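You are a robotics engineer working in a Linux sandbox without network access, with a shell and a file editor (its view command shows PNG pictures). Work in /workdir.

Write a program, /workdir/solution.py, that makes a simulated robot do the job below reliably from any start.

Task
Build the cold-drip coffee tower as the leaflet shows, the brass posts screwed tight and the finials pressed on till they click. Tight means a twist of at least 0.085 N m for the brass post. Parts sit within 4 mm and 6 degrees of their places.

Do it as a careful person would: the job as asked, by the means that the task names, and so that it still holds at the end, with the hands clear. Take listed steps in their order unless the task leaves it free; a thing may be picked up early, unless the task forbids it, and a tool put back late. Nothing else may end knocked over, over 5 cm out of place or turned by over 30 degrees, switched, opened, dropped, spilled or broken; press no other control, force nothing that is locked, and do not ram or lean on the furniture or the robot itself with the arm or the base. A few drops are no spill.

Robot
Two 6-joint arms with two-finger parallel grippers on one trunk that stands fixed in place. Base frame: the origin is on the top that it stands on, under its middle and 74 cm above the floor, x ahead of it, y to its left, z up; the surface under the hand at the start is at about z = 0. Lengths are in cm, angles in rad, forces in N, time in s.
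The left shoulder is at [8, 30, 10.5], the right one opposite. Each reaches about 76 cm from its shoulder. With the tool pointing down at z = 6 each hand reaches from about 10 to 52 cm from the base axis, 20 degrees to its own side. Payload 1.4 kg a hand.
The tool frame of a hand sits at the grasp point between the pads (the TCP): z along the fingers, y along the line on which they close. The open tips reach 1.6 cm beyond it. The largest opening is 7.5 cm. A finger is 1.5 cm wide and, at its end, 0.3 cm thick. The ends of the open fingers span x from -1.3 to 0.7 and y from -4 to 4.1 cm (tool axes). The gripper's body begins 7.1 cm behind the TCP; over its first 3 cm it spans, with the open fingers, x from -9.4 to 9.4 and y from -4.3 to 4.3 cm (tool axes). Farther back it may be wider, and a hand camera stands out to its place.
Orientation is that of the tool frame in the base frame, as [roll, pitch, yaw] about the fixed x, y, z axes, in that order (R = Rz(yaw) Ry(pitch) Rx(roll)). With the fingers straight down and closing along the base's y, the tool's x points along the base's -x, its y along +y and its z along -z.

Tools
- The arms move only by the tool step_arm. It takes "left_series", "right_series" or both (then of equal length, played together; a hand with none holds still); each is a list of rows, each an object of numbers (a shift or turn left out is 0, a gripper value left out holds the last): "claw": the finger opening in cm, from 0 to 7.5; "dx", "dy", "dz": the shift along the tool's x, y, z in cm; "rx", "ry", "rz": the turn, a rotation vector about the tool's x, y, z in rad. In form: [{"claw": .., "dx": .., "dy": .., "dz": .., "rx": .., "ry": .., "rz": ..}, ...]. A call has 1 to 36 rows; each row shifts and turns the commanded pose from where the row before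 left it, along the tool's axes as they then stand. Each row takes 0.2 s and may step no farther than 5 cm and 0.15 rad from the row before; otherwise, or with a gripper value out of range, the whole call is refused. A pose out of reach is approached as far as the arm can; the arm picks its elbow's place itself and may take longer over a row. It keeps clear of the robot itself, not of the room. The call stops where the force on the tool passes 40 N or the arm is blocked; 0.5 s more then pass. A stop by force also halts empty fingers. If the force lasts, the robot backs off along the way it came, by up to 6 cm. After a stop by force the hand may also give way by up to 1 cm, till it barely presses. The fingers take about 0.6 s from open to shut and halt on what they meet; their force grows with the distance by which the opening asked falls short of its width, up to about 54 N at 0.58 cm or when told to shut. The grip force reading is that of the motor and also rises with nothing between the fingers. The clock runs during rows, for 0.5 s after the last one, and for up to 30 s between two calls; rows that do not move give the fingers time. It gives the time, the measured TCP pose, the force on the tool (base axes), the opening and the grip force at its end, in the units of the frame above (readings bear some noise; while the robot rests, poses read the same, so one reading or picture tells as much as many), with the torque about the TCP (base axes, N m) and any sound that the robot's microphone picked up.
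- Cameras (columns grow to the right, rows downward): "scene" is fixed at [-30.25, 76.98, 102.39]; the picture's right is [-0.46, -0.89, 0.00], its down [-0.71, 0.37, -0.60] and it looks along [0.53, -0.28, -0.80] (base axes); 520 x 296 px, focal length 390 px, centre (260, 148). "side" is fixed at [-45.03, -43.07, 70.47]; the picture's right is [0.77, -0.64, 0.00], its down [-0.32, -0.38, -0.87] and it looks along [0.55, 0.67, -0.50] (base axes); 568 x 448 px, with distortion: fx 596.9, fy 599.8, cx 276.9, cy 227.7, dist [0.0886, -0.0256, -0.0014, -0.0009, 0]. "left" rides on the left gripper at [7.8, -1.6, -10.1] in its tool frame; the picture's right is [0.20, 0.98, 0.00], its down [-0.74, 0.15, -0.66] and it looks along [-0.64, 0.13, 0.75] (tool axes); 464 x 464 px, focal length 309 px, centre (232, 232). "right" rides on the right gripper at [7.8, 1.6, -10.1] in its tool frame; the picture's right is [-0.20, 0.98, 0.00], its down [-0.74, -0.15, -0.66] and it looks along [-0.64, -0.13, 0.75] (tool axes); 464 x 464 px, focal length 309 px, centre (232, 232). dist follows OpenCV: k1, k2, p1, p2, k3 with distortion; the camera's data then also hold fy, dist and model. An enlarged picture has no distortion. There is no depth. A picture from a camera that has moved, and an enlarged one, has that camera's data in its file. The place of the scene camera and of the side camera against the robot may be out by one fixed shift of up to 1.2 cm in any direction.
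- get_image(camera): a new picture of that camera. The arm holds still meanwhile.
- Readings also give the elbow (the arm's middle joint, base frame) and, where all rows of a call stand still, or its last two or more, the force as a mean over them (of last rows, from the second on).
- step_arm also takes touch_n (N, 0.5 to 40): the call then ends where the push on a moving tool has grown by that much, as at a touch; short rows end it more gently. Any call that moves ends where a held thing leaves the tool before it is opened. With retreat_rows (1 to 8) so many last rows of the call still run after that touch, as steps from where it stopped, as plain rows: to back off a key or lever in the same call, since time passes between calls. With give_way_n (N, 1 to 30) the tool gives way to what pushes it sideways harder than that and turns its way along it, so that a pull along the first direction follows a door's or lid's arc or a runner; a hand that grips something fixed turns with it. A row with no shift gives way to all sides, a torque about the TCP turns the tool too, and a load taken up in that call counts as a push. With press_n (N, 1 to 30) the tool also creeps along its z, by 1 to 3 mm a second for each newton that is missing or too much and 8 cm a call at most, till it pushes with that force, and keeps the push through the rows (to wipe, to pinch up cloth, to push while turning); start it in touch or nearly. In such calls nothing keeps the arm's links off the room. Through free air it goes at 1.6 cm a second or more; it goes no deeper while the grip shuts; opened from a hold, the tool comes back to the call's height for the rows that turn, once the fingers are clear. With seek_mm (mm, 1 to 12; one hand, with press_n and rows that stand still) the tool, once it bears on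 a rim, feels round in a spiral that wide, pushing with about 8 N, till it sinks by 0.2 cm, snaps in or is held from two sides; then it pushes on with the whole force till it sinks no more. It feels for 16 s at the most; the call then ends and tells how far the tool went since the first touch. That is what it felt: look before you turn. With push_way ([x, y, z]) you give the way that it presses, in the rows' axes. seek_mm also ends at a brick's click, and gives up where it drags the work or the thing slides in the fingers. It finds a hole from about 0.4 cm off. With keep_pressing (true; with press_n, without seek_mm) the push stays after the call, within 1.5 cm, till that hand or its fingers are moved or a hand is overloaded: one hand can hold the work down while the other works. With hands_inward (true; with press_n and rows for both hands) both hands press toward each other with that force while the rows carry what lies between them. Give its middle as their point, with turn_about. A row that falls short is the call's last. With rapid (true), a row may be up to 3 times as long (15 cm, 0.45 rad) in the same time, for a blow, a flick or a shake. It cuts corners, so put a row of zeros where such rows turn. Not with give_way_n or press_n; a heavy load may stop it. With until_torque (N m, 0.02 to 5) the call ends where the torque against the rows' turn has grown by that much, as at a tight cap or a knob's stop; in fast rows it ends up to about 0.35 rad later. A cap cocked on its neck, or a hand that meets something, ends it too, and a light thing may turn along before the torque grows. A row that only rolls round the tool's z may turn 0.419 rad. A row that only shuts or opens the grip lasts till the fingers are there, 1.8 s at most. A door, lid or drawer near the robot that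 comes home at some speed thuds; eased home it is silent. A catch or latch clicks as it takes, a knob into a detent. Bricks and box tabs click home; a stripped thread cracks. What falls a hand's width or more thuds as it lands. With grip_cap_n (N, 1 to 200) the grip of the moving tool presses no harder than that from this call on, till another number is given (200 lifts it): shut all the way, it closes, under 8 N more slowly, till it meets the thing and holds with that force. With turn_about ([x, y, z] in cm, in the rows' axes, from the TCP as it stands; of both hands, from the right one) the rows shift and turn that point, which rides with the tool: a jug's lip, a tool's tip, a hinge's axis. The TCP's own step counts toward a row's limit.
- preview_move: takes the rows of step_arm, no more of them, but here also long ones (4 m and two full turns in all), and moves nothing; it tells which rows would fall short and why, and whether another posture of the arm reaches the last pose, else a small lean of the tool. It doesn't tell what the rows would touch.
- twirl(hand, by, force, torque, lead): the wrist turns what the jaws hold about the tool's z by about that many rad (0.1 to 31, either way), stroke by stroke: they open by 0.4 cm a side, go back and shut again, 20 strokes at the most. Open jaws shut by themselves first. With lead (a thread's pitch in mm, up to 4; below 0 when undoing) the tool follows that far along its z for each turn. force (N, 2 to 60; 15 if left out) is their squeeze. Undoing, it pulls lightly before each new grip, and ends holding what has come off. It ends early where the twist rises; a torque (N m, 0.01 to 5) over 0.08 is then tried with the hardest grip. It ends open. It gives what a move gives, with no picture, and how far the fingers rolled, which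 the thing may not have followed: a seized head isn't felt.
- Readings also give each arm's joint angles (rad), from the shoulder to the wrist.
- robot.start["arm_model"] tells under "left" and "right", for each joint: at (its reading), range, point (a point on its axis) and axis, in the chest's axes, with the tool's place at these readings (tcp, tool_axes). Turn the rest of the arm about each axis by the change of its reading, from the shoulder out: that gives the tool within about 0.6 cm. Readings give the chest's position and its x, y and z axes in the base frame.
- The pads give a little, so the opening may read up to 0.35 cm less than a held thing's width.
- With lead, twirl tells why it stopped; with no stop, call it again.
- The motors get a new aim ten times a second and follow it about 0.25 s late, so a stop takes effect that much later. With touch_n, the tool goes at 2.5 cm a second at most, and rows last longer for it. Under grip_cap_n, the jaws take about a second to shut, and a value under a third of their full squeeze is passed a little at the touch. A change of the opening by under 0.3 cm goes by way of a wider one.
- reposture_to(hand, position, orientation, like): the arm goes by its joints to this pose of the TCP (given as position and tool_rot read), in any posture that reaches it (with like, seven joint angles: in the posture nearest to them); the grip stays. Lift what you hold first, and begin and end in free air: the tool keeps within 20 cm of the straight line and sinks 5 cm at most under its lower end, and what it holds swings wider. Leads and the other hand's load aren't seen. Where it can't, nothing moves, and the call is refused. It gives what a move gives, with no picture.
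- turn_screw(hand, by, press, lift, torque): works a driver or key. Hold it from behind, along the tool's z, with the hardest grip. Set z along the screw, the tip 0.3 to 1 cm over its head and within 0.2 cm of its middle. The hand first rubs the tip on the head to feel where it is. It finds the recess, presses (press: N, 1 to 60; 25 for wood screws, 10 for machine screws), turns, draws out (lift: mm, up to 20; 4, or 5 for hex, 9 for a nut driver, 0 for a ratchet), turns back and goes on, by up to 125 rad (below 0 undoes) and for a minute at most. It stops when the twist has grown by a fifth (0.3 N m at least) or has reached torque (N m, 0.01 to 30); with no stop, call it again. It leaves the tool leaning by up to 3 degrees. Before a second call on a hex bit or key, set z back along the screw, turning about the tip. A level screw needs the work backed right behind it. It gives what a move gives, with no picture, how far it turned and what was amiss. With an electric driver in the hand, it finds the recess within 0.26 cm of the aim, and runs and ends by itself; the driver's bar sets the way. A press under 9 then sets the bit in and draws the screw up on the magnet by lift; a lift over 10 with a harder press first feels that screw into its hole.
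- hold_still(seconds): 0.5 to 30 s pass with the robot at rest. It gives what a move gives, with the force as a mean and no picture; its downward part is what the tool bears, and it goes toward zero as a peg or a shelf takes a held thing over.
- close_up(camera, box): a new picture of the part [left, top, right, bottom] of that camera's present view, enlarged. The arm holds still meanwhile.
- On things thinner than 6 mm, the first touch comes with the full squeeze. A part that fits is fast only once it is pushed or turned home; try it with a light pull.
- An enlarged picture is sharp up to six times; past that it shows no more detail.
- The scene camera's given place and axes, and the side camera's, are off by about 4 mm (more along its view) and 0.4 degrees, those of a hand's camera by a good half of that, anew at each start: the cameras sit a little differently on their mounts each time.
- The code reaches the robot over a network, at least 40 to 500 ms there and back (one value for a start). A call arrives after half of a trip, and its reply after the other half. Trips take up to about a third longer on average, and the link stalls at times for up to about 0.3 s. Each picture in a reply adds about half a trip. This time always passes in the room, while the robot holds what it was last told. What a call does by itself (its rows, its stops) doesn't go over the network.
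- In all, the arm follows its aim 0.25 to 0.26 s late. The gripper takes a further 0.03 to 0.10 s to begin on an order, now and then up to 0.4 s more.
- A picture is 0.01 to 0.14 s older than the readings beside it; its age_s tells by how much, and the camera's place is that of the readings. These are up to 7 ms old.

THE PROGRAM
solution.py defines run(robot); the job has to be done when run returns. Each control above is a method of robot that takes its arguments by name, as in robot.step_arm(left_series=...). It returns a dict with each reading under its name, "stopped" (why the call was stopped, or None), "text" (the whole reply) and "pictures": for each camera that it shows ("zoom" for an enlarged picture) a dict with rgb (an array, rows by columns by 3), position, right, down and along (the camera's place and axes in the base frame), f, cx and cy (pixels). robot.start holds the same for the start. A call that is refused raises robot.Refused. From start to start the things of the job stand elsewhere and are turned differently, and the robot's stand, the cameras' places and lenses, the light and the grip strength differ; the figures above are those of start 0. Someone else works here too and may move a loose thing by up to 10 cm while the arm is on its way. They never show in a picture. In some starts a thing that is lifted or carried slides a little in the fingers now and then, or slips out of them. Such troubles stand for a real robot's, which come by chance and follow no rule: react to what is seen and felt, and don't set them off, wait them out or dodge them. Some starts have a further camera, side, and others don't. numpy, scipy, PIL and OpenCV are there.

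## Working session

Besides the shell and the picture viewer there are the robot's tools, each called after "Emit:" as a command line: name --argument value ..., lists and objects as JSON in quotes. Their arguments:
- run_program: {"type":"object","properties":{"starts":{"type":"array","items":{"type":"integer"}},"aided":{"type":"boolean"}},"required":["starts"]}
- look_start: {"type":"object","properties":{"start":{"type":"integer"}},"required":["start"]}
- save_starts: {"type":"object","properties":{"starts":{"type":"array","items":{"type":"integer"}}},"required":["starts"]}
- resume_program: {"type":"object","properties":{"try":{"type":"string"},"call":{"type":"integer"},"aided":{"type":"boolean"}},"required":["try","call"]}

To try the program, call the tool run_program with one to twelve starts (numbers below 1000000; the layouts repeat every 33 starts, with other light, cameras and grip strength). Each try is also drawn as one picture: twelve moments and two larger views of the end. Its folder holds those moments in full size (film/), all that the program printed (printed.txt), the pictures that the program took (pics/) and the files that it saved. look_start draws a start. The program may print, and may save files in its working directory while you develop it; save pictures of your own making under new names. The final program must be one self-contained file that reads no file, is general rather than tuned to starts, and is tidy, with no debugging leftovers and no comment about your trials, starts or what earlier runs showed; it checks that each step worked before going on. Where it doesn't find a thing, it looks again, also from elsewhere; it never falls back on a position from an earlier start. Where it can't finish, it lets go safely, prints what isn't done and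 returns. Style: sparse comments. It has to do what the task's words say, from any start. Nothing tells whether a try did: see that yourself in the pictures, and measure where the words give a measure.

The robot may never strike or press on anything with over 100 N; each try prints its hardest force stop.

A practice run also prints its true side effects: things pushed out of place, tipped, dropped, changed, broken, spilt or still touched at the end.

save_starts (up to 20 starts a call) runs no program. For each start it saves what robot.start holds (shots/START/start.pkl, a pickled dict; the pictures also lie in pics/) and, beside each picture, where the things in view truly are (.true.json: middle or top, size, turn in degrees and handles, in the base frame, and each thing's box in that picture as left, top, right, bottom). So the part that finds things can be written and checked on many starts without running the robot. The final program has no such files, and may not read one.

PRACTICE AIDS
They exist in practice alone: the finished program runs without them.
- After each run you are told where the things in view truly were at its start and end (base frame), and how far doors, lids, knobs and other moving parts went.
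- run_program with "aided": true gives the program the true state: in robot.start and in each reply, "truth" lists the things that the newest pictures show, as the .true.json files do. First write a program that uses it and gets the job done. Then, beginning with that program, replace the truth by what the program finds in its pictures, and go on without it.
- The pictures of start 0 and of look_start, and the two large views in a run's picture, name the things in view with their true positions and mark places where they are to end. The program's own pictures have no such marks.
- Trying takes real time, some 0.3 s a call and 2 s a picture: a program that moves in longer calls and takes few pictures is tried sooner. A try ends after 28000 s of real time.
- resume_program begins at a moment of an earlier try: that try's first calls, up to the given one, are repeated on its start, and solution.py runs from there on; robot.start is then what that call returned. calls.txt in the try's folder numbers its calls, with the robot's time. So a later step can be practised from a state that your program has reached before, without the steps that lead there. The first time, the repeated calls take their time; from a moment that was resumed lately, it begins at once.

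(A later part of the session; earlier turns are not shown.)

View /workdir/my/a.png

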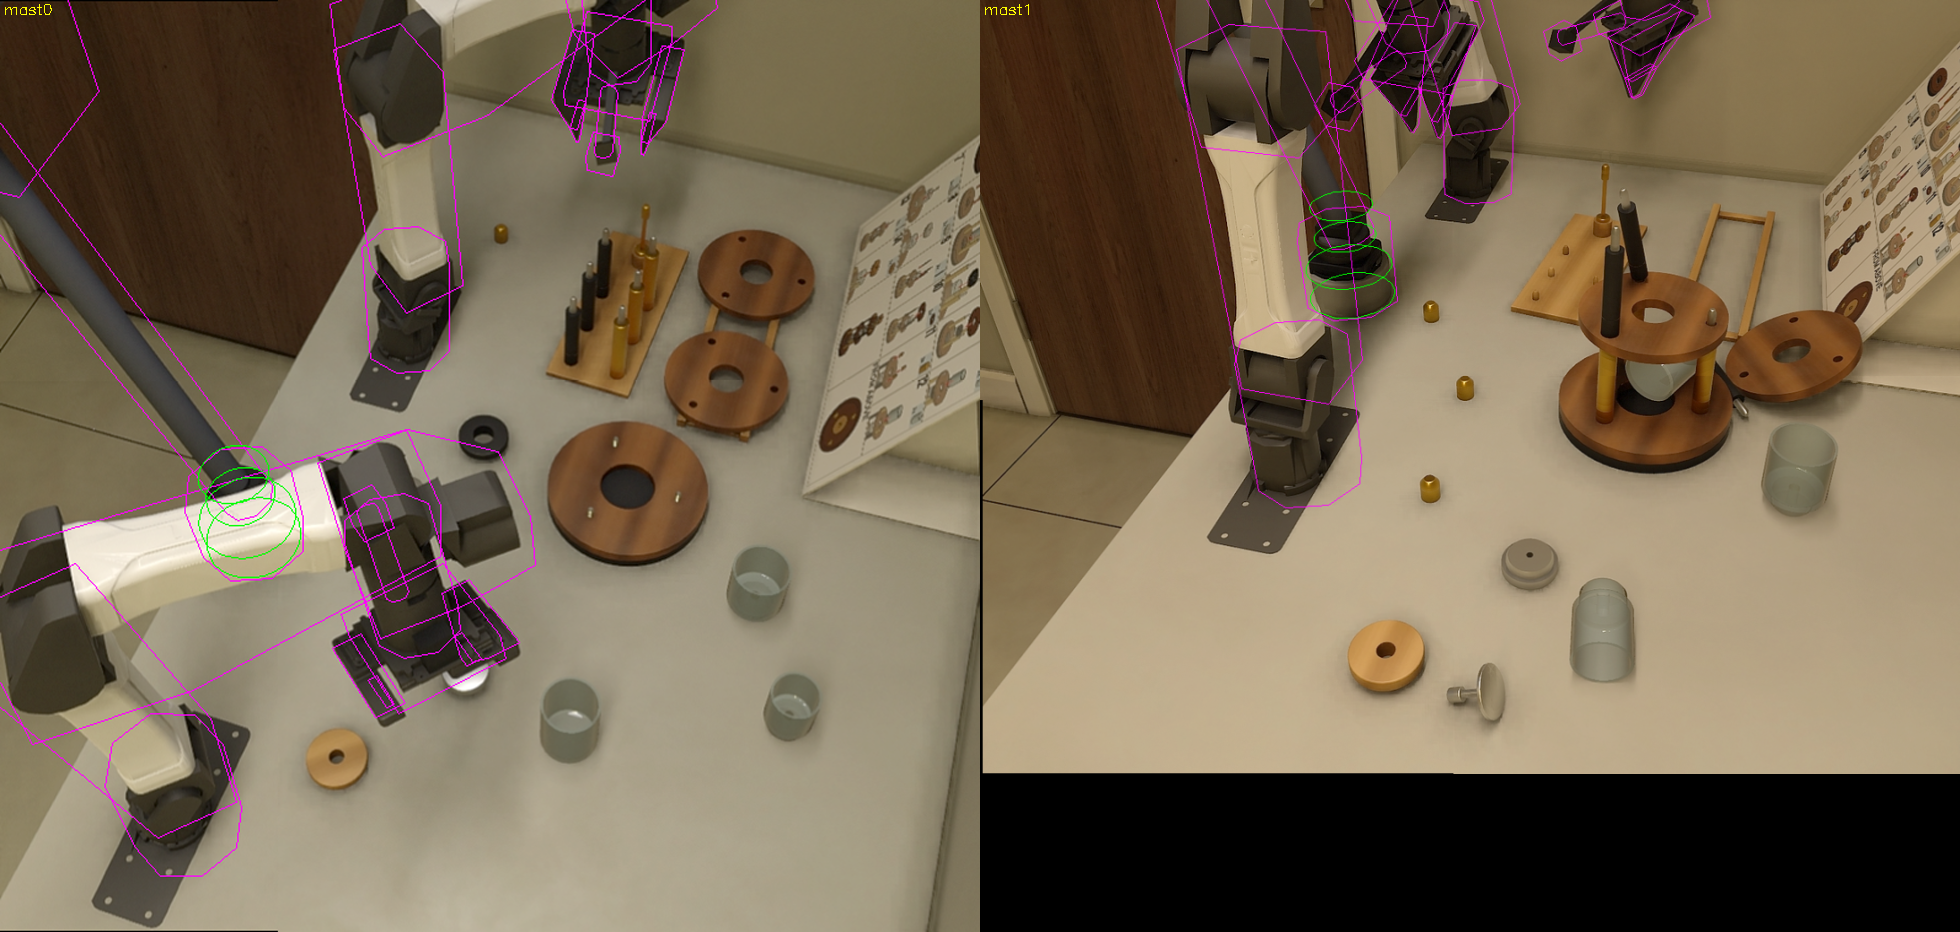

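```bash
cd /workdir; wc -l src/*.py dev/*.py; cat src/a_geom.py src/b_est.py
```

```text
   322 src/a_geom.py
   252 src/b_est.py
   129 src/c_arm.py
   119 src/d_see.py
   162 src/e_plan.py
   445 src/f_bench.py
   112 src/g_grip.py
   432 src/h_job.py
    52 dev/ba.py
    42 dev/ba1.py
     9 dev/ba2.py
    90 dev/base.py
    33 dev/cal.py
     6 dev/ed.py
    34 dev/exp1.py
    16 dev/exp2.py
    16 dev/exp3.py
    10 dev/exp4.py
    14 dev/exp5.py
   125 dev/geo.py
    23 dev/lib1.py
    11 dev/lk.py
     4 dev/mk.py
    55 dev/mock.py
    15 dev/mock0.py
    31 dev/off.py
    36 dev/tour1.py
    17 dev/tour2.py
    33 dev/tour3.py
    30 dev/tour4.py
    21 dev/tour5.py
    49 dev/tour6.py
   137 dev/wrap.py
  2882 total
"""Builds the cold-drip coffee tower.

Every part is a known solid of revolution. One Kalman filter holds the poses of the parts, the cameras and the
errors of both arms, and is corrected by matching the parts' outlines to edges in the pictures. Each part is
looked at, gripped, lined up by sight over its seat, set down by feel and checked. Lengths are in cm.
"""
import contextlib
import copy
import functools
import itertools

import cv2
import numpy as np
from numpy.linalg import norm
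from scipy.linalg import block_diag
from scipy.optimize import linear_sum_assignment
from scipy.spatial import ConvexHull
from scipy.spatial.transform import Rotation

DEG = np.pi / 180
UP = np.array([0.0, 0.0, 1.0])


# ---------------------------------------------------------------- rigid motions

def rot(vector):
    return cv2.Rodrigues(np.array(vector, float))[0]


def rotvec(R):
    return Rotation.from_matrix(R).as_rotvec()


def rx(a):
    c, s = np.cos(a), np.sin(a)
    return np.array([[1, 0, 0], [0, c, -s], [0, s, c]])


def ry(a):
    c, s = np.cos(a), np.sin(a)
    return np.array([[c, 0, s], [0, 1, 0], [-s, 0, c]])


def rz(a):
    c, s = np.cos(a), np.sin(a)
    return np.array([[c, -s, 0], [s, c, 0], [0, 0, 1]])


def frame(R=np.eye(3), p=(0, 0, 0)):
    M = np.eye(4)
    M[:3, :3], M[:3, 3] = R, p
    return M


def at(p, yaw=0.0):
    return frame(rz(yaw), p)


def inverse(M):
    return frame(M[:3, :3].T, -M[:3, :3].T @ M[:3, 3])


def apply(M, X):
    return np.asarray(X, float) @ M[:3, :3].T + M[:3, 3]


def raised(M, height):
    return frame(M[:3, :3], M[:3, 3] + UP * height)


def about(point, vector):
    R = rot(vector)
    return frame(R, point - R @ point)


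def between(A, B, u):
    return frame(A[:3, :3] @ rot(u * rotvec(A[:3, :3].T @ B[:3, :3])), A[:3, 3] + u * (B[:3, 3] - A[:3, 3]))


def skew(p):
    return np.array([[0, -p[2], p[1]], [p[2], 0, -p[0]], [-p[1], p[0], 0]])


def adjoint(M):
    """Carries a small motion (shift, turn) from the frame M to the frame that M is given in."""
    A = np.zeros((6, 6))
    A[:3, :3] = A[3:, 3:] = M[:3, :3]
    A[:3, 3:] = skew(M[:3, 3]) @ M[:3, :3]
    return A


def wrap(angle, period=2 * np.pi):
    return (angle + period / 2) % period - period / 2


def yaw_of(M):
    return np.arctan2(M[1, 0], M[0, 0])


def tilt_of(M):
    return np.arccos(np.clip(M[2, 2], -1, 1))


def unit(v):
    return v / (norm(v, axis=-1, keepdims=True) + 1e-12)


def circle(radius, count):
    a = np.arange(count) * 2 * np.pi / count
    return radius * np.c_[np.cos(a), np.sin(a)]


# ---------------------------------------------------------------- the arms

SIDES = {'left': 1, 'right': -1}
WRIST_TO_TOOL = np.array([[0, 0, 1.0], [0, 1, 0], [-1, 0, 0]])
TCP_OFFSET = np.array([4.4, 0, 16.63])
UPPER_ARM, FOREARM, WRIST = 26.4, np.array([24.5, 0, 6.0]), 7.4
LIMITS = np.array([[-2.58, 2.58], [-1.535, 2.059], [-1.535, 1.483], [-1.535, 1.535], [-1.535, 1.535], [-2.059, 2.059]])
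OPEN, PINCH = 7.5, (-0.1, 0, 0.8)


def foot_of(side):
    return np.array([6, 30.0 * SIDES[side], 10.5])


def links(side, q):
    """The frames of the six joints and of the tool."""
    turns = (rz(q[0]), ry(q[1]), ry(q[2]), ry(q[3]), rz(q[4]), rx(q[5]), WRIST_TO_TOOL)
    shifts = (foot_of(side), (2, 0, 0), (0, 0, UPPER_ARM), FOREARM, (WRIST, 0, 0), (0, 0, 0), WRIST_TO_TOOL @ TCP_OFFSET)
    return list(itertools.accumulate(map(frame, turns, shifts), np.matmul))


def joint_twists(frames):
    axes = np.array([M[:3, k] for M, k in zip(frames, (2, 1, 1, 1, 2, 0))])
    return np.c_[np.cross([M[:3, 3] for M in frames[:6]], axes), axes].T


def joints_for(side, M):
    """The joint angles that put the tool at M, or None."""
    w = M[:3, 3] - M[:3, :3] @ TCP_OFFSET - foot_of(side)
    swing = np.arctan2(w[1], w[0])
    N = rz(-swing) @ M[:3, :3] @ WRIST_TO_TOOL.T
    pitch = np.arctan2(-N[2, 0], N[0, 0])
    u, v = np.hypot(w[0], w[1]) - 2 - WRIST * np.cos(pitch), w[2] + WRIST * np.sin(pitch)
    d = np.hypot(u, v)
    c = (UPPER_ARM ** 2 + d * d - FOREARM @ FOREARM) / (2 * UPPER_ARM * d)
    if abs(c) > 1:
        return None
    shoulder = np.arctan2(u, v) - np.arccos(c)
    fore = np.arctan2(UPPER_ARM * np.cos(shoulder) - v, u - UPPER_ARM * np.sin(shoulder)) + np.arctan2(FOREARM[2], FOREARM[0])
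    return np.array([swing, shoulder, fore - shoulder, pitch - fore, np.arcsin(np.clip(N[1, 0], -1, 1)),
                     np.arctan2(-N[1, 2], N[1, 1])])


def slack(q):
    return -1.0 if q is None else min((q - LIMITS[:, 0]).min(), (LIMITS[:, 1] - q).min())


def hand_pose(p, heading, lean):
    """The tool at p with its closing line level and its fingers leaning towards heading."""
    return frame(rz(heading) @ ry(np.pi / 2 - lean) @ WRIST_TO_TOOL, p)


def heading_of(M):
    return np.arctan2(-M[0, 1], M[1, 1])


def bearing(side, p):
    return np.arctan2(*(np.asarray(p)[:2] - foot_of(side)[:2])[::-1])


class Block:
    """A convex piece of the robot or the room."""

    def __init__(self, corners):
        self.corners = np.array(corners, float)
        hull = ConvexHull(self.corners)
        self.corners, self.planes = self.corners[hull.vertices], np.unique(np.round(hull.equations, 5), axis=0)
        self.centre = (self.corners.min(0) + self.corners.max(0)) / 2
        self.radius = norm(self.corners - self.centre, axis=1).max()
        edges = np.vstack([np.linspace(*hull.points[face[[k, k - 1]]], 20) for face in hull.simplices for k in range(3)])
        self.samples = edges[np.unique(np.round(edges / 2.5), axis=0, return_index=True)[1]]

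    def distance(self, X):
        return (X @ self.planes[:, :3].T + self.planes[:, 3]).max(1)

    def hides(self, X, eye, margin):
        a = X @ self.planes[:, :3].T + self.planes[:, 3] - margin
        b = self.planes[:, :3] @ eye + self.planes[:, 3] - margin
        if b.max() < 1:
            return np.zeros(len(X), bool)
        with np.errstate(all='ignore'):
            t = a / (a - b)
        enter, leave = np.where(a > 0, t, 0).max(1), np.where(b > 0, t, 1).min(1)
        return (enter < leave) & ~((a > 0) & (b > 0)).any(1)


def box(x, y, z):
    return list(itertools.product(x, y, z))


def rod(a, b, radius):
    a, b = np.array(a, float), np.array(b, float)
    across = np.linalg.svd((b - a)[None])[2][1:]
    return [p + r for p in (a, b) for r in circle(radius * 1.05, 8) @ across]


def finger(sign):
    tip, waist, root = box((-0.6, 0.7), (0, 0.3), [1.6]), box((-3.2, 0.7), (0, 0.8), [-1.1]), box((-8.6, 0.7), (0.1, 2.7), [-6.3])
    return [Block(np.array(piece) * [1, sign, 1]) for piece in (tip + waist, waist + root)]


FINGERS = {1: finger(1), -1: finger(-1)}
PALM = [Block(box((-9.4, 1.0), (-4.8, 4.8), (-9.0, -6.3))), Block(rod((-4.4, 0, -9), (-4.4, 0, -20), 3.4))]
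HAND_CAMERA = {side: [Block(box((7.3, 10.2), (-1.6 * s - 1.4, -1.6 * s + 1.4), (-12.7, -9.7))),
                      Block(rod((0, 0, -9), (8.7, -1.6 * s, -11.6), 0.9))] for side, s in SIDES.items()}
LINK_BLOCKS = [Block(rod((0, 0, -10.4), (1, 0, 3.6), 4.8)), Block(box((-3.6, 3.6), (-4.2, 4.2), (0, 30))),
               Block(box((-3.5, 8), (-4.2, 4.2), (-3.6, 8.5)) + box([27.5], (-3.6, 3.6), (2.8, 9.4))),
               Block(box((-2, 11), (-4.2, 4.2), (-3.4, 3.6)) + box((3.5, 11), (-3.2, 3.2), [10]))]


def arm_blocks(side, frames, width):
    """The pieces of an arm, each with its frame."""
    tool = frames[6]
    pieces = [(block, tool @ at((0, sign * width / 2, 0))) for sign in (1, -1) for block in FINGERS[sign]]
    return pieces + [(block, tool) for block in PALM + HAND_CAMERA[side]] + list(zip(LINK_BLOCKS, frames))


MAST = [Block(rod((0, 0, 0), (0, 0, 9), 5.4)), Block(rod((1, 0, 8), (-16, 0, 55), 2.6)), Block(box((-19, -6), (-6, 6), (54, 68)))]


# ---------------------------------------------------------------- the parts

def solid(z0, z1, r0, r1=None, bore=0.0, edges='bts', xy=(0, 0)):
    """A frustum. Its edges that show: b bottom, t top, s sides, i top of the bore, j bottom of the bore."""
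    return (*xy, z0, z1, r0, r0 if r1 is None else r1, bore, edges)


def post(shoulder, top):
    return [solid(0, shoulder, 0.85), solid(shoulder, top - 0.43, 0.4, edges='s'), solid(top - 0.43, top, 0.4, 0.23, edges='ts')]


def cap(radius, bore):
    return [solid(0, 0.7, radius - 0.47, radius - 0.33, bore=bore, edges='bs'), solid(0.7, 1.7, radius, bore=bore, edges='btsi')]


def footed_glass(radius, foot, height):
    return [solid(0, 0.3, 1.72, 1.9, edges='b'), solid(0.3, foot, 1.9, edges='s'),
            solid(foot, height, radius, bore=radius - 0.25, edges='btsi')]


BOLTS = circle(5.5, 3)
RACK = [(kind, (x, y, 0.8)) for kind, y in (('brass', -2.8), ('black', 2.8)) for x in (-8.75, -3.25, 2.25)] + [('valve', (8.75, 0, 1.1))]
SHAPES = {
    'base': [solid(0, 1.25, 8.6, edges='b'), solid(1.25, 2.4, 8.6, bore=2.92, edges='btsi')]
    + [solid(2.4, 3.55, 0.29, edges='s', xy=xy) for xy in BOLTS],
    'deck': [solid(0, 1.0, 7.0, bore=2.0, edges='btsij')] + [solid(1.0, 1.0, 0.47, edges='t', xy=xy) for xy in BOLTS],
    'brass': post(9.2, 11.8),
    'black': post(8.8, 11.0),
    'valve': [solid(0, 1.7, 0.3, edges='s'), solid(1.7, 2.15, 0.9, edges='bt'), solid(2.15, 7.5, 0.26, edges='s'),
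              solid(7.5, 9.0, 0.49, edges='bs'), solid(9.0, 9.4, 0.49, 0.3, edges='ts')],
    'finial': [solid(0, 1.55, 0.9, edges='bs'), solid(1.55, 2.2, 0.9, 0.51, edges='ts')],
    'beaker': [solid(0, 7.4, 2.8, bore=2.55, edges='btsi')],
    'narrow': footed_glass(2.4, 1.55, 6.6),
    'wide': footed_glass(2.9, 1.75, 7.2),
    'collar': cap(2.8, 1.2),
    'spreader': cap(2.4, 0.28),
    'lid': cap(2.9, 0.71),
    'filter': [solid(0, 0.3, 2.0, edges='bt'), solid(0.3, 2.6, 0.32, edges='s'), solid(2.6, 3.7, 0.54)],
    'rack': [solid(0, 0.8, 3.4, xy=(x, y)) for x in (-8.75, -3.25, 2.25, 8.75) for y in (-2.8, 2.8)] + [solid(0.8, 2.8, 1.2, xy=(8.75, 0))],
}
GLASSES = ('beaker', 'narrow', 'wide')
HEIGHT = {kind: max(s[3] for s in shape) for kind, shape in SHAPES.items()}
RADIUS = {kind: max(s[4] for s in shape) for kind, shape in SHAPES.items()}


def outline(kind, eye, focal, gap):
    """Points on the edges that a part shows to the eye (in its own frame), and the edges' directions there."""
    points, ways = [], []
    for x, y, z0, z1, r0, r1, bore, edges in SHAPES[kind]:
        d = eye - [x, y, (z0 + z1) / 2]
        per_cm, level = focal / norm(d) / gap, np.hypot(d[0], d[1])
        for edge in edges:
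            if edge == 's':
                cosine = ((r0 + r1) / 2 + (r1 - r0) / (z1 - z0) * d[2]) / level
                if abs(cosine) > 0.95:
                    continue
                count = int(np.clip((z1 - z0) * per_cm * level / norm(d), 1, 40))
                u = (np.arange(count)[:, None] + 0.5) / count * 0.9 + 0.05
                for a in np.arctan2(d[1], d[0]) + np.array([-1, 1]) * np.arccos(cosine):
                    low = np.array([x + r0 * np.cos(a), y + r0 * np.sin(a), z0])
                    way = np.array([x + r1 * np.cos(a), y + r1 * np.sin(a), z1]) - low
                    points.append(low + u * way)
                    ways.append(np.tile(unit(way), (count, 1)))
            else:
                r, z = {'b': (r0, z0), 't': (r1, z1), 'i': (bore, z1), 'j': (bore, z0)}[edge]
                ring = circle(1, int(np.clip(6.3 * r * per_cm, 6, 140)))
                points.append(np.c_[[x, y] + r * ring, np.full(len(ring), z)])
                ways.append(np.c_[-ring[:, 1], ring[:, 0], np.zeros(len(ring))])
    return np.vstack(points), np.vstack(ways)


def hidden_by(kind, X, eye, margin=0.03):
    """Which points the part hides from the eye (all in its own frame)."""
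    hidden, D = np.zeros(len(X), bool), eye - X
    for x, y, z0, z1, r0, r1, bore, _ in SHAPES[kind]:
        if z1 == z0:
            continue
        P, r = X[:, :2] - [x, y], min(r0, r1) - margin
        with np.errstate(all='ignore'):
            ta, tb = (z0 + margin - X[:, 2]) / D[:, 2], (z1 - margin - X[:, 2]) / D[:, 2]
            a, b = (D[:, :2] ** 2).sum(1), (P * D[:, :2]).sum(1)
            root = np.sqrt(b * b - a * ((P * P).sum(1) - r * r))
            enter = np.maximum(np.maximum(np.minimum(ta, tb), (-b - root) / a), 0)
            leave = np.minimum(np.minimum(np.maximum(ta, tb), (-b + root) / a), 1)
            through = enter < leave
            if bore:
                ends = [norm(P + D[:, :2] * t[:, None], axis=1) for t in (enter, leave)]
                through &= np.maximum(*ends) > bore + margin
        hidden |= through
    return hidden


# ---------------------------------------------------------------- the estimate

class Filter:
    """The mean and covariance of everything that is not known exactly."""

    def __init__(self):
        self.x, self.P = np.zeros(0), np.zeros((0, 0))

    def grow(self, sigma):
        block = slice(len(self.x), len(self.x) + len(sigma))
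        self.x, self.P = np.r_[self.x, np.zeros(len(sigma))], block_diag(self.P, np.diag(np.square(sigma)))
        return block

    def measure(self, G, residual, sigma):
        gain = self.P @ G.T @ np.linalg.inv(G @ self.P @ G.T + np.diag(np.square(sigma)))
        self.x, self.P = self.x + gain @ residual, self.P - gain @ G @ self.P

    def fade(self, block, keep, sigma):
        """Keeps that share of what is known of a block and adds fresh uncertainty."""
        self.x[block] *= keep
        self.P[block] *= np.reshape(keep, (-1, 1))
        self.P[:, block] *= keep
        self.P[block, block] += np.diag(np.square(sigma))


def spread(xy, z, tilt, yaw):
    return np.array([xy, xy, z, tilt * DEG, tilt * DEG, yaw * DEG])


class Node:
    """A rigid thing, with an uncertain pose in its parent's frame."""

    def __init__(self, est, kind, local, sigma, parent=None):
        self.est, self.kind, self.local, self.parent = est, kind, local, parent
        self.block = est.grow(sigma)

    def relative(self):
        x = self.est.x[self.block]
        return self.local @ frame(rot(x[3:]), x[:3])

    def pose(self):
        return self.parent.pose() @ self.relative() if self.parent else self.relative()

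    def position(self):
        return self.pose()[:3, 3]

    def jacobian(self):
        J = self.parent.jacobian() if self.parent else np.zeros((6, len(self.est.x)))
        J[:, self.block] += adjoint(self.pose())
        return J

    def loosen(self, sigma, about=None):
        """Lets it have moved, about its own frame or one given in its parent's."""
        A = np.eye(6) if about is None else adjoint(inverse(self.relative()) @ about)
        self.est.P[self.block, self.block] += A @ np.diag(np.square(sigma)) @ A.T

    def reset(self, parent, local, sigma):
        self.parent, self.local = parent, local
        self.est.fade(self.block, 0.0, sigma)

    def attach(self, parent):
        """Changes the parent and keeps the pose, with all that is known of it."""
        M, J = self.pose(), self.jacobian()
        F = np.eye(len(self.est.x))
        F[self.block] = adjoint(inverse(M)) @ (J - parent.jacobian() if parent else J)
        self.est.P = F @ self.est.P @ F.T
        self.est.x[self.block] = 0
        self.parent, self.local = parent, inverse(parent.pose()) @ M if parent else M

    def motion_against(self, other, M):
        """How the state moves this node against the other, as a small motion of the frame M."""
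        return adjoint(inverse(M)) @ (self.jacobian() - other.jacobian() if other else self.jacobian())


# ---------------------------------------------------------------- pictures

class Picture:
    def __init__(self, camera, data):
        self.camera, self.rgb = camera, np.asarray(data['rgb'], np.float32)
        self.focal = np.array([data['f'], data.get('fy', data['f'])])
        self.centre, self.size = np.array([data['cx'], data['cy']]), np.array(self.rgb.shape[1::-1])
        self.smooth = cv2.GaussianBlur(self.rgb, (0, 0), 0.7)
        self.known = data.get('known', np.ones(self.rgb.shape[:2], bool))
        self.levels = {}

    def project(self, X, C=None):
        """Pixels and depths of points."""
        c = apply(inverse(self.camera.pose() if C is None else C), X)
        return c[..., :2] / np.maximum(c[..., 2:], 0.1) * self.focal + self.centre, c[..., 2]

    def on_plane(self, uv, z):
        C = self.camera.pose()
        rays = np.c_[(uv - self.centre) / self.focal, np.ones(len(uv))] @ C[:3, :3].T
        return C[:3, 3] + rays * ((z - C[2, 3]) / np.minimum(rays[:, 2], -1e-3))[:, None]

    def inside(self, uv, border=3):
        x, y = np.clip(uv, 0, self.size - 1).astype(int).T
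        return ((uv > border) & (uv < self.size - border)).all(-1) & self.known[y, x]

    def steps(self, uv, normal, reach):
        """The offsets and strengths of the clearest edges across each point of an outline."""
        s = np.arange(-reach - 1, reach + 1.01, 0.5)
        along, profile = normal[:, ::-1] * [1, -1], 0
        for k in (-1.2, 0, 1.2):
            at_ = ((uv + k * along - 0.5)[:, None] + s[:, None] * normal[:, None]).astype(np.float32)
            profile = profile + cv2.remap(self.smooth, at_, None, cv2.INTER_LINEAR, borderMode=cv2.BORDER_REPLICATE) / 3
        g = norm(profile[:, 2:] - profile[:, :-2], axis=2)
        a, b, c = g[:, :-2], g[:, 1:-1], g[:, 2:]
        strength = np.where((b >= a) & (b > c), b * b / (b * b + (2 + 0.025 * profile[:, 2:-2].mean(2)) ** 2), 0)
        offset = s[2:-2] + 0.25 * (a - c) / np.minimum(a - 2 * b + c, -1e-6)
        rank = strength * (1 + 0.05 * np.log1p(b))
        best = np.argsort(-rank, axis=1)[:, :4]
        return np.take_along_axis(offset, best, 1), np.take_along_axis(strength, best, 1)

    def edge_maps(self, scale):
        """Edge strength by direction (eight of them), in a copy of the picture shrunk by scale."""
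        if scale not in self.levels:
            small = cv2.resize(self.rgb, None, fx=1 / scale, fy=1 / scale, interpolation=cv2.INTER_AREA)
            small = cv2.GaussianBlur(small, (0, 0), 0.9)
            gx, gy = cv2.Sobel(small, -1, 1, 0) / 8, cv2.Sobel(small, -1, 0, 1) / 8
            xx, xy, yy = (gx * gx).sum(2), (gx * gy).sum(2), (gy * gy).sum(2)
            floor = xx + yy + (2 + 0.025 * small.mean(2)) ** 2
            self.levels[scale] = np.array([np.maximum((xx - yy) * np.float32(np.cos(a)) + 2 * xy * np.float32(np.sin(a)), 0) / floor
                                           for a in np.arange(8) * np.pi / 4])
        return self.levels[scale]


def direction_bin(normal):
    return np.round(np.arctan2(normal[..., 1], normal[..., 0]) * 8 / np.pi).astype(int) % 8


class Outline:
    """The edges of one part that one picture should show."""

    def __init__(self, picture, part, others, blocks, gap=3.5):
        self.picture, self.part = picture, part
        C, self.M = picture.camera.pose(), part.pose()
        eye = C[:3, 3]
        own_eye = apply(inverse(self.M), eye)
        local, way = outline(part.kind, own_eye, picture.focal[0], gap)
        X = apply(self.M, local)
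        uv, depth = picture.project(X, C)
        shown = ~hidden_by(part.kind, local, own_eye)
        self.whole = shown.sum()
        keep = np.flatnonzero(shown & picture.inside(uv) & (depth > 2))
        for other, M in others:
            if other is not part and len(keep) and self.may_hide(other, M, eye):
                A = inverse(M)
                keep = keep[~hidden_by(other.kind, apply(A, X[keep]), apply(A, eye))]
        for block, M in blocks:
            if len(keep):
                A = inverse(M)
                keep = keep[~block.hides(apply(A, X[keep]), apply(A, eye), 0.12)]
        X, self.uv, depth = X[keep], uv[keep], depth[keep]
        along = unit(picture.project(X + 0.01 * way[keep] @ self.M[:3, :3].T, C)[0] - self.uv)
        self.normal = along[:, ::-1] * [-1, 1]
        across = self.normal * picture.focal
        pull = np.c_[across, -((self.uv - picture.centre) * self.normal).sum(1)] / depth[:, None] @ C[:3, :3].T
        self.middle = X.mean(0) if len(X) else self.M[:3, 3]
        self.rows = np.c_[pull, np.cross(X - self.middle, pull)]
        self.G = part.motion_against(picture.camera, at(self.middle))
        self.ray = self.middle - eye
        self.quality = 0.0

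    def may_hide(self, other, M, eye):
        mine, theirs = apply(self.M, UP * HEIGHT[self.part.kind] / 2) - eye, apply(M, UP * HEIGHT[other.kind] / 2) - eye
        sizes = [np.hypot(RADIUS[kind], HEIGHT[kind] / 2) for kind in (self.part.kind, other.kind)]
        return norm(unit(mine) - unit(theirs)) < 1.3 * (sizes[0] / norm(mine) + sizes[1] / norm(theirs))

    def model_error(self):
        pixel = norm(self.ray) / self.picture.focal[0]
        size = np.hypot(RADIUS[self.part.kind], HEIGHT[self.part.kind] / 2)
        sideways = np.hypot(0.01, 0.15 * pixel)
        shift = sideways ** 2 * np.eye(3) + np.outer(self.ray, self.ray) * (sideways / size) ** 2
        return block_diag(shift, np.eye(3) * (sideways / size) ** 2)

    def pixel_jacobian(self):
        C = self.picture.camera.pose()
        c = self.ray @ C[:3, :3]
        return np.c_[np.eye(2), -c[:2] / c[2]] * self.picture.focal[:, None] / c[2] @ C[:3, :3].T @ self.G[:3]

    def best_shift(self, covariance):
        """Where the whole outline fits best, within three sigma of where it is expected."""
        reach = min(3 * np.sqrt(np.linalg.eigvalsh(covariance)[1]) + 2, 200)
        size = self.uv.std(0).min()
        scale = 2 ** int(np.clip(np.log2(max(min(reach / 8, size / 4), 1)), 0, 3))
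        n = int(reach / scale) + 1
        maps = np.pad(self.picture.edge_maps(scale), ((0, 0), (n + 1, n + 1), (n + 1, n + 1)))
        score = sum(maps[k, y + 1:y + 2 * n + 2, x + 1:x + 2 * n + 2]
                    for (x, y), k in zip((self.uv / scale).astype(int), direction_bin(self.normal))) / len(self.uv)
        shifts = np.stack(np.meshgrid(*[np.arange(-n, n + 1.0) * scale] * 2), -1)
        distance = (shifts @ np.linalg.inv(covariance + np.eye(2) * scale ** 2) * shifts).sum(-1)
        best = np.unravel_index(np.argmax(score - 0.01 * distance), score.shape)
        return shifts[best], score[best], scale


def fit_outlines(est, make, prior, reaches):
    """Moves the state till the outlines lie on edges. Returns them, with the covariance that follows."""
    x0, P0 = prior
    for reach in reaches:
        lines = make()
        if not lines:
            return [], P0
        G = np.vstack([line.G for line in lines])
        S = G @ P0 @ G.T + block_diag(*[line.model_error() for line in lines])
        mean, d = G @ (x0 - est.x), np.zeros(len(G))
        steps = [line.picture.steps(line.uv, line.normal, reach) for line in lines]
        for width in np.geomspace(reach / 2, 0.8, 7):
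            H, b = [], []
            for line, (offset, strength), move in zip(lines, steps, d.reshape(-1, 6)):
                miss = offset - (line.rows @ move)[:, None]
                weight = strength * np.exp(-0.5 * (miss / width) ** 2)
                line.quality = weight.max(1).mean()
                weight = weight / (weight.sum(1, keepdims=True) + 0.25) / (0.9 * width) ** 2
                H.append(line.rows.T * weight.sum(1) @ line.rows)
                b.append(line.rows.T @ (weight * miss).sum(1))
            H = block_diag(*H)
            K = np.linalg.inv(np.eye(len(G)) + H @ S)
            pull = K @ (np.concatenate(b) + H @ (d - mean))
            d = mean + S @ pull
        est.x = x0 + P0 @ G.T @ pull
    P = P0 - P0 @ G.T @ K @ H @ G @ P0
    return lines, (P + P.T) / 2


def track(est, pairs, parts, blocks, least=0.42, search=True):
    """Corrects the estimate by (picture, part) pairs. Returns the outlines; those under least were not used."""
    def outlines(chosen):
        others = [(part, part.pose()) for part in parts]
        lines = [Outline(picture, part, others, blocks) for picture, part in chosen]
        return [line for line in lines if len(line.uv) >= 8]

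    prior = est.x.copy(), est.P.copy()
    for line in sorted(outlines(pairs if search else []), key=lambda line: -len(line.uv)):
        for line in outlines([(line.picture, line.part)]):
            G = line.pixel_jacobian()
            covariance = G @ est.P @ G.T
            if np.trace(covariance) > 1.5 ** 2:
                shift, score, scale = line.best_shift(covariance)
                if score > least:
                    est.measure(G, shift, [scale, scale])
    lines, P = fit_outlines(est, lambda: outlines(pairs), prior, (7 if search else 4, 3))
    good = [line for line in lines if line.quality >= least]
    if len(good) < len(lines):
        again, P = fit_outlines(est, lambda: outlines([(line.picture, line.part) for line in good]), prior, (3,))
        lines = again + [line for line in lines if line not in good]
        if not again:
            est.x = prior[0]
    est.P = P
    return lines
```

```bash
cd /workdir; cat src/c_arm.py src/d_see.py
```

```text
# ---------------------------------------------------------------- the robot

FRICTION = np.array([1.5, 2.2, 2.7, 8.8, 8.0, 8.7]) * 1e-3
STIFFNESS = np.array([300, 300, 450, 15, 17, 9]) * 100.0
BACKLASH = np.array([2.5e-3, 0, 0, 0, 0, 0])
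SLOP = spread(0.045, 0.045, 0.13, 0.13)
# joint offsets, shift and tilt of the foot, and the bend of four joints under the hand's weight
ARM_MEAN = np.r_[np.zeros(10), -0.014, 2.4e-4, 0, 3e-4, 3e-4]
ARM_SIGMA = np.r_[0.012, 0.012, 0.02, 0.055, 0.035, 0.035, 2, 2, 2, 0.003, 0.005, 1e-4, 1e-4, 3e-4, 4e-4]


def levers(frames):
    return np.r_[-UP, np.cross(apply(frames[6], (-4.4, 0, -9)), -UP)] @ joint_twists(frames)


def pushing(q, frames, point, force):
    """The angles to ask for so that the soft joints, standing at q, push that point straight down with that force."""
    return q - force * np.r_[UP, np.cross(point, UP)] @ joint_twists(frames) / STIFFNESS


class Arm:
    """An arm: its readings, its command and the errors that lie between the readings and its true pose."""

    def __init__(self, est, side, reply):
        self.est, self.side, self.foot = est, side, foot_of(side)
        self.block, self.slop = est.grow(ARM_SIGMA), est.grow(SLOP)
        self.q, self.play, self.load = joints_for(side, hand_pose((40, 29.7 * SIDES[side], 13), 0, 0)), 0.0, None
        home = links(side, self.q)[6]
        est.measure((adjoint(at(-home[:3, 3])) @ self.jacobian())[:3], home[:3, 3] - self.position(), [0.2] * 3)
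        self.read(reply)
        self.lose_command()

    def read(self, reply):
        side, s = self.side, SIDES[self.side]
        self.reading = frame(Rotation.from_euler('xyz', reply[side + '_tool_rot']).as_matrix(), reply[side + '_position'])
        a = reply[side + '_joint angles']
        q = np.array([-s * a[0], a[1], a[3] - np.pi / 2, a[4], s * (a[5] - np.pi / 2), -s * a[6]])
        other = joints_for(side, self.reading)
        if other is not None and norm(other - q) < 0.02:
            q = (q + other) / 2
        moved = norm(q - self.q)
        if moved > 1e-3:
            keep = 0.65 * np.exp(-moved / 0.5)
            self.est.fade(self.slop, keep, SLOP * np.sqrt(1 - keep ** 2))
        self.play = np.clip(self.play + (q - self.q)[0] / BACKLASH[0], -1, 1)
        self.q, self.width, self.force = q, reply[side + '_width'], np.array(reply[side + '_contact_force'])

    def errors(self, frames):
        """The true frame of the foot, and how far the joints stand from their readings."""
        x = self.est.x[self.block] + ARM_MEAN
        return at(x[6:9]) @ about(self.foot, (x[9], x[10], 0)), x[:6] + np.r_[0, x[11:], 0] * levers(frames)

    def frames(self):
        stand, offsets = self.errors(links(self.side, self.q))
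        return [stand @ M for M in links(self.side, self.q + offsets - BACKLASH * self.play)]

    def slop_frame(self):
        x = self.est.x[self.slop]
        return frame(rot(x[3:]), x[:3])

    def pose(self):
        return self.frames()[6] @ self.slop_frame()

    def position(self):
        return self.pose()[:3, 3]

    def jacobian(self):
        frames, J = self.frames(), np.zeros((6, len(self.est.x)))
        twists = joint_twists(frames)
        J[:, self.block] = np.c_[twists, adjoint(at(self.foot))[:, :5], (twists * levers(frames))[:, 1:5]]
        J[:, self.slop] = adjoint(frames[6])
        return J

    def aim(self, M):
        """The readings at which the tool truly lies at M, or None."""
        stand, offsets = self.errors(links(self.side, self.q))
        q = joints_for(self.side, inverse(stand) @ M @ inverse(self.slop_frame()))
        return None if q is None else q - self.errors(links(self.side, q))[1]

    def rows(self, path):
        """The rows that lead through these joint angles, with each joint led by its friction and backlash."""
        rows, way, play, last = [], np.zeros(6), self.play, self.q - BACKLASH * self.play
        for q in path:
            way = np.clip(way + (q - last) / 2e-3, -1, 1)
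            play = np.clip(play + 2 * (q - last)[0] / BACKLASH[0], -1, 1)
            M, last = links(self.side, q + FRICTION * way + BACKLASH * play)[6], q
            D = inverse(self.command) @ M
            pieces = int(max(norm(D[:3, 3]) / 4.9, norm(rotvec(D[:3, :3])) / 0.147)) + 1
            for A, B in itertools.pairwise(between(self.command, M, u) for u in np.linspace(0, 1, pieces + 1)):
                D = inverse(A) @ B
                rows.append(dict(zip(('dx', 'dy', 'dz', 'rx', 'ry', 'rz'), map(float, np.r_[D[:3, 3], rotvec(D[:3, :3])]))))
            self.command = frame(rot(rotvec(M[:3, :3])), M[:3, 3])
        self.expected = links(self.side, last + BACKLASH * play)[6]
        return rows

    def lose_command(self):
        """After a stop the command lies near the reading."""
        self.command, self.free_moves = self.reading, 0

    def learn_command(self):
        """A free move that ends off its aim tells where the command really lies."""
        self.free_moves += 1
        self.command = between(self.command, self.reading @ inverse(self.expected) @ self.command, max(0.8 / self.free_moves, 0.2))

    def blocks(self):
        return arm_blocks(self.side, self.frames(), self.width)


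def camera_pose(data):
    u, _, v = np.linalg.svd(np.array([data['right'], data['down'], data['along']]).T)
    return frame(u @ v, data['position'])


def stitched(tiles):
    """One picture from enlarged parts of the same view."""
    scale = [tiles[0]['f'] / tile['f'] for tile in tiles]
    corners = np.array([k * np.array([-t['cx'], -t['cy'], t['rgb'].shape[1] - t['cx'], t['rgb'].shape[0] - t['cy']])
                        for k, t in zip(scale, tiles)])
    low = corners[:, :2].min(0)
    size = tuple(int(n) for n in corners[:, 2:].max(0) - low)
    rgb, known = np.zeros((size[1], size[0], 3), np.uint8), np.zeros(size[::-1], bool)
    for k, tile, corner in zip(scale, tiles, corners):
        A = np.c_[np.eye(2) * k, corner[:2] - low + (k - 1) / 2]
        covered = cv2.warpAffine(np.ones(tile['rgb'].shape[:2], np.uint8), A, size, flags=cv2.INTER_NEAREST) > 0
        rgb[covered] = cv2.warpAffine(np.ascontiguousarray(tile['rgb']), A, size, borderMode=cv2.BORDER_REPLICATE)[covered]
        known |= covered
    return dict(tiles[0], rgb=rgb, cx=-low[0], cy=-low[1], known=known)


# ---------------------------------------------------------------- finding things

# log(red / green), log(blue / green) and log(green), each against the table's: the mean and the spread
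GLASS, STEEL = ((-0.11, 0.01, -0.28), (0.05, 0.07, 0.35)), ((0.01, -0.08, -0.25), (0.06, 0.16, 0.55))
BRASS, WALNUT = ((0.36, -1.4, -0.55), (0.18, 0.45, 0.45)), ((0.43, -0.48, -0.6), (0.13, 0.16, 0.45))
COLOURS = {
    'base': WALNUT, 'deck': WALNUT, 'brass': BRASS, 'valve': BRASS, 'finial': BRASS, 'filter': STEEL, 'spreader': STEEL,
    'beaker': GLASS, 'narrow': GLASS, 'wide': GLASS, 'lid': ((0.24, -0.44, -0.07), (0.08, 0.14, 0.3)),
    'black': ((0.05, -0.05, -1.8), (0.25, 0.25, 0.5)), 'collar': ((0.03, -0.05, -1.1), (0.1, 0.18, 0.55)),
}
STANDS_AT = {'deck': 1.4, **{kind: place[2] for kind, place in RACK}}
STEP, CELL = 0.3, 16
CORNER = np.array([-10.0, -72.0])
CELLS = np.array(list(itertools.product(range(18), range(35))))
SPOTS = np.c_[CORNER + (CELLS + 0.5) * CELL * STEP, np.full(len(CELLS), 1.0)]


def tint(rgb):
    logs = np.log(rgb + 6)
    return np.stack([logs[..., 0] - logs[..., 1], logs[..., 2] - logs[..., 1], logs[..., 1]], -1)


def unhidden(X, eye, blocks, margin):
    clear = np.ones(len(X), bool)
    for block, M in blocks:
        A = inverse(M)
        clear[clear] = ~block.hides(apply(A, X[clear]), apply(A, eye), margin)
    return clear


def inner_points(kind):
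    _, _, z0, z1, r, _, bore, _ = max(SHAPES[kind], key=lambda s: s[4] * (s[3] - s[2] + s[4] + s[6]))
    if kind == 'valve':
        return np.outer([2, 3.5, 5, 6.5, 7.9, 8.6], UP)
    if z1 - z0 > r:
        return np.c_[circle(0.3 * r, 8), np.linspace(z0, z1, 10)[1:-1]]
    return np.c_[circle((r + max(bore, 0.3 * r)) / 2, 8), np.full(8, z1)]


class Scan:
    """How well each kind of part, standing at each point of the table, fits one picture."""

    def __init__(self, picture, blocks, table, wanted):
        self.picture, self.C, self.table = picture, picture.camera.pose(), table
        eye = self.C[:3, 3]
        pixels = np.stack(np.meshgrid(*[np.arange(0, n, 6) + 3.0 for n in picture.size]), -1)
        clear = unhidden(picture.on_plane(pixels.reshape(-1, 2), 1.0), eye, blocks, 0.2).reshape(pixels.shape[:2])
        self.clear = np.kron(clear, np.ones((6, 6), bool))[:picture.size[1], :picture.size[0]] & picture.known
        self.clear[[0, -1]] = self.clear[:, [0, -1]] = False
        uv, depth = picture.project(SPOTS, self.C)
        reach = 4 * picture.focal[0] / np.maximum(depth, 5)
        near = (np.abs(uv - picture.size / 2) < picture.size / 2 + reach[:, None]).all(1)
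        self.cells = np.flatnonzero(wanted & near & (depth > 5) & (depth < 0.3 * picture.focal[0]))
        self.maps, self.tints = {}, tint(picture.smooth) - table

    def likeness(self, kind, x, y):
        mean, sigma = np.float32(COLOURS[kind])
        return np.exp(-0.3 * (((self.tints[y, x] - mean) / sigma) ** 2).sum(-1))

    def pixels(self, places, offsets):
        K = np.c_[np.diag(self.picture.focal), self.picture.centre]
        K = np.vstack([K, UP]) @ self.C[:3, :3].T
        h = np.float32(K @ (places - self.C[:3, 3]).T)[:, :, None] + np.float32(K @ offsets.T)[:, None]
        depth = np.maximum(h[2], 1)
        return [np.clip(h[k] / depth, 0, self.picture.size[k] - 1).astype(int) for k in (0, 1)]

    def colour(self, kind, places):
        x, y = self.pixels(places, inner_points(kind))
        seen = self.clear[y, x]
        return (self.likeness(kind, x, y) * seen).sum(1) / np.maximum(seen.sum(1), 0.6 * seen.shape[1])

    def scores(self, kind):
        if kind not in self.maps:
            self.maps[kind] = scores = np.zeros((CELLS.max(0) + 1) * CELL, np.float32)
            grid = np.array(list(itertools.product(range(CELL), repeat=2)))
            for cell in self.cells:
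                index = CELLS[cell] * CELL + grid
                places = np.c_[CORNER + index * STEP, np.full(len(index), STANDS_AT.get(kind, 0))]
                colour = self.colour(kind, places)
                likely = colour > 0.2
                if likely.any():
                    scores[tuple(index[likely].T)] = self.edges(kind, places[likely]) * np.sqrt(colour[likely])
        return self.maps[kind]

    def edges(self, kind, places):
        middle = places.mean(0)
        eye = self.C[:3, 3] - middle
        X, way = outline(kind, eye, norm(eye), 0.12 * max(RADIUS[kind], 2) + 0.1)
        shown = ~hidden_by(kind, X, eye) & (norm(X[:, :2], axis=1) > 6 if RADIUS[kind] > 6 else True)
        X, way = X[shown], way[shown]
        along = self.picture.project(middle + X + 0.01 * way, self.C)[0] - self.picture.project(middle + X, self.C)[0]
        scale = 2 ** int(np.clip(np.log2(STEP * self.picture.focal[0] / norm(eye) / 1.6), 0, 2))
        maps = self.picture.edge_maps(scale)
        x, y = self.pixels(places, X)
        seen = self.clear[y, x]
        strength = maps[direction_bin(along[:, ::-1] * [-1, 1]), np.minimum(y // scale, maps.shape[1] - 1),
                        np.minimum(x // scale, maps.shape[2] - 1)]
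        return (strength * seen).sum(1) / np.maximum(seen.sum(1), 0.75 * len(X))

    def peaks(self, kind, count):
        scores = self.scores(kind)
        index = np.argwhere((scores > 0.25) & (scores == cv2.dilate(scores, np.ones((9, 9)))))
        index = index[np.argsort(-scores[tuple(index.T)])[:count]]
        return [at((*(CORNER + i * STEP), STANDS_AT.get(kind, 0))) for i in index]

    def rack_poses(self, members):
        """The best fitting pose of the rack with these (kind, place) on it."""
        maps = {kind: cv2.dilate(self.scores(kind), np.ones((2, 2))) for kind in {kind for kind, _ in members}}
        poses = np.array([at((*peak[:2, 3], 0), yaw) @ at((-place[0], -place[1], 0)) for kind, place in members
                          for peak in self.peaks(kind, 4) for yaw in np.arange(0, 360, 2) * DEG])
        if not len(poses):
            return []
        total = 0
        for kind, place in members:
            index = np.round(((poses @ np.r_[place, 1])[:, :2] - CORNER) / STEP).astype(int)
            total = total + maps[kind][tuple(np.clip(index, 0, np.array(maps[kind].shape) - 1).T)]
        return [poses[np.argmax(total)]] if total.max() > 0.25 * len(members) else []
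```

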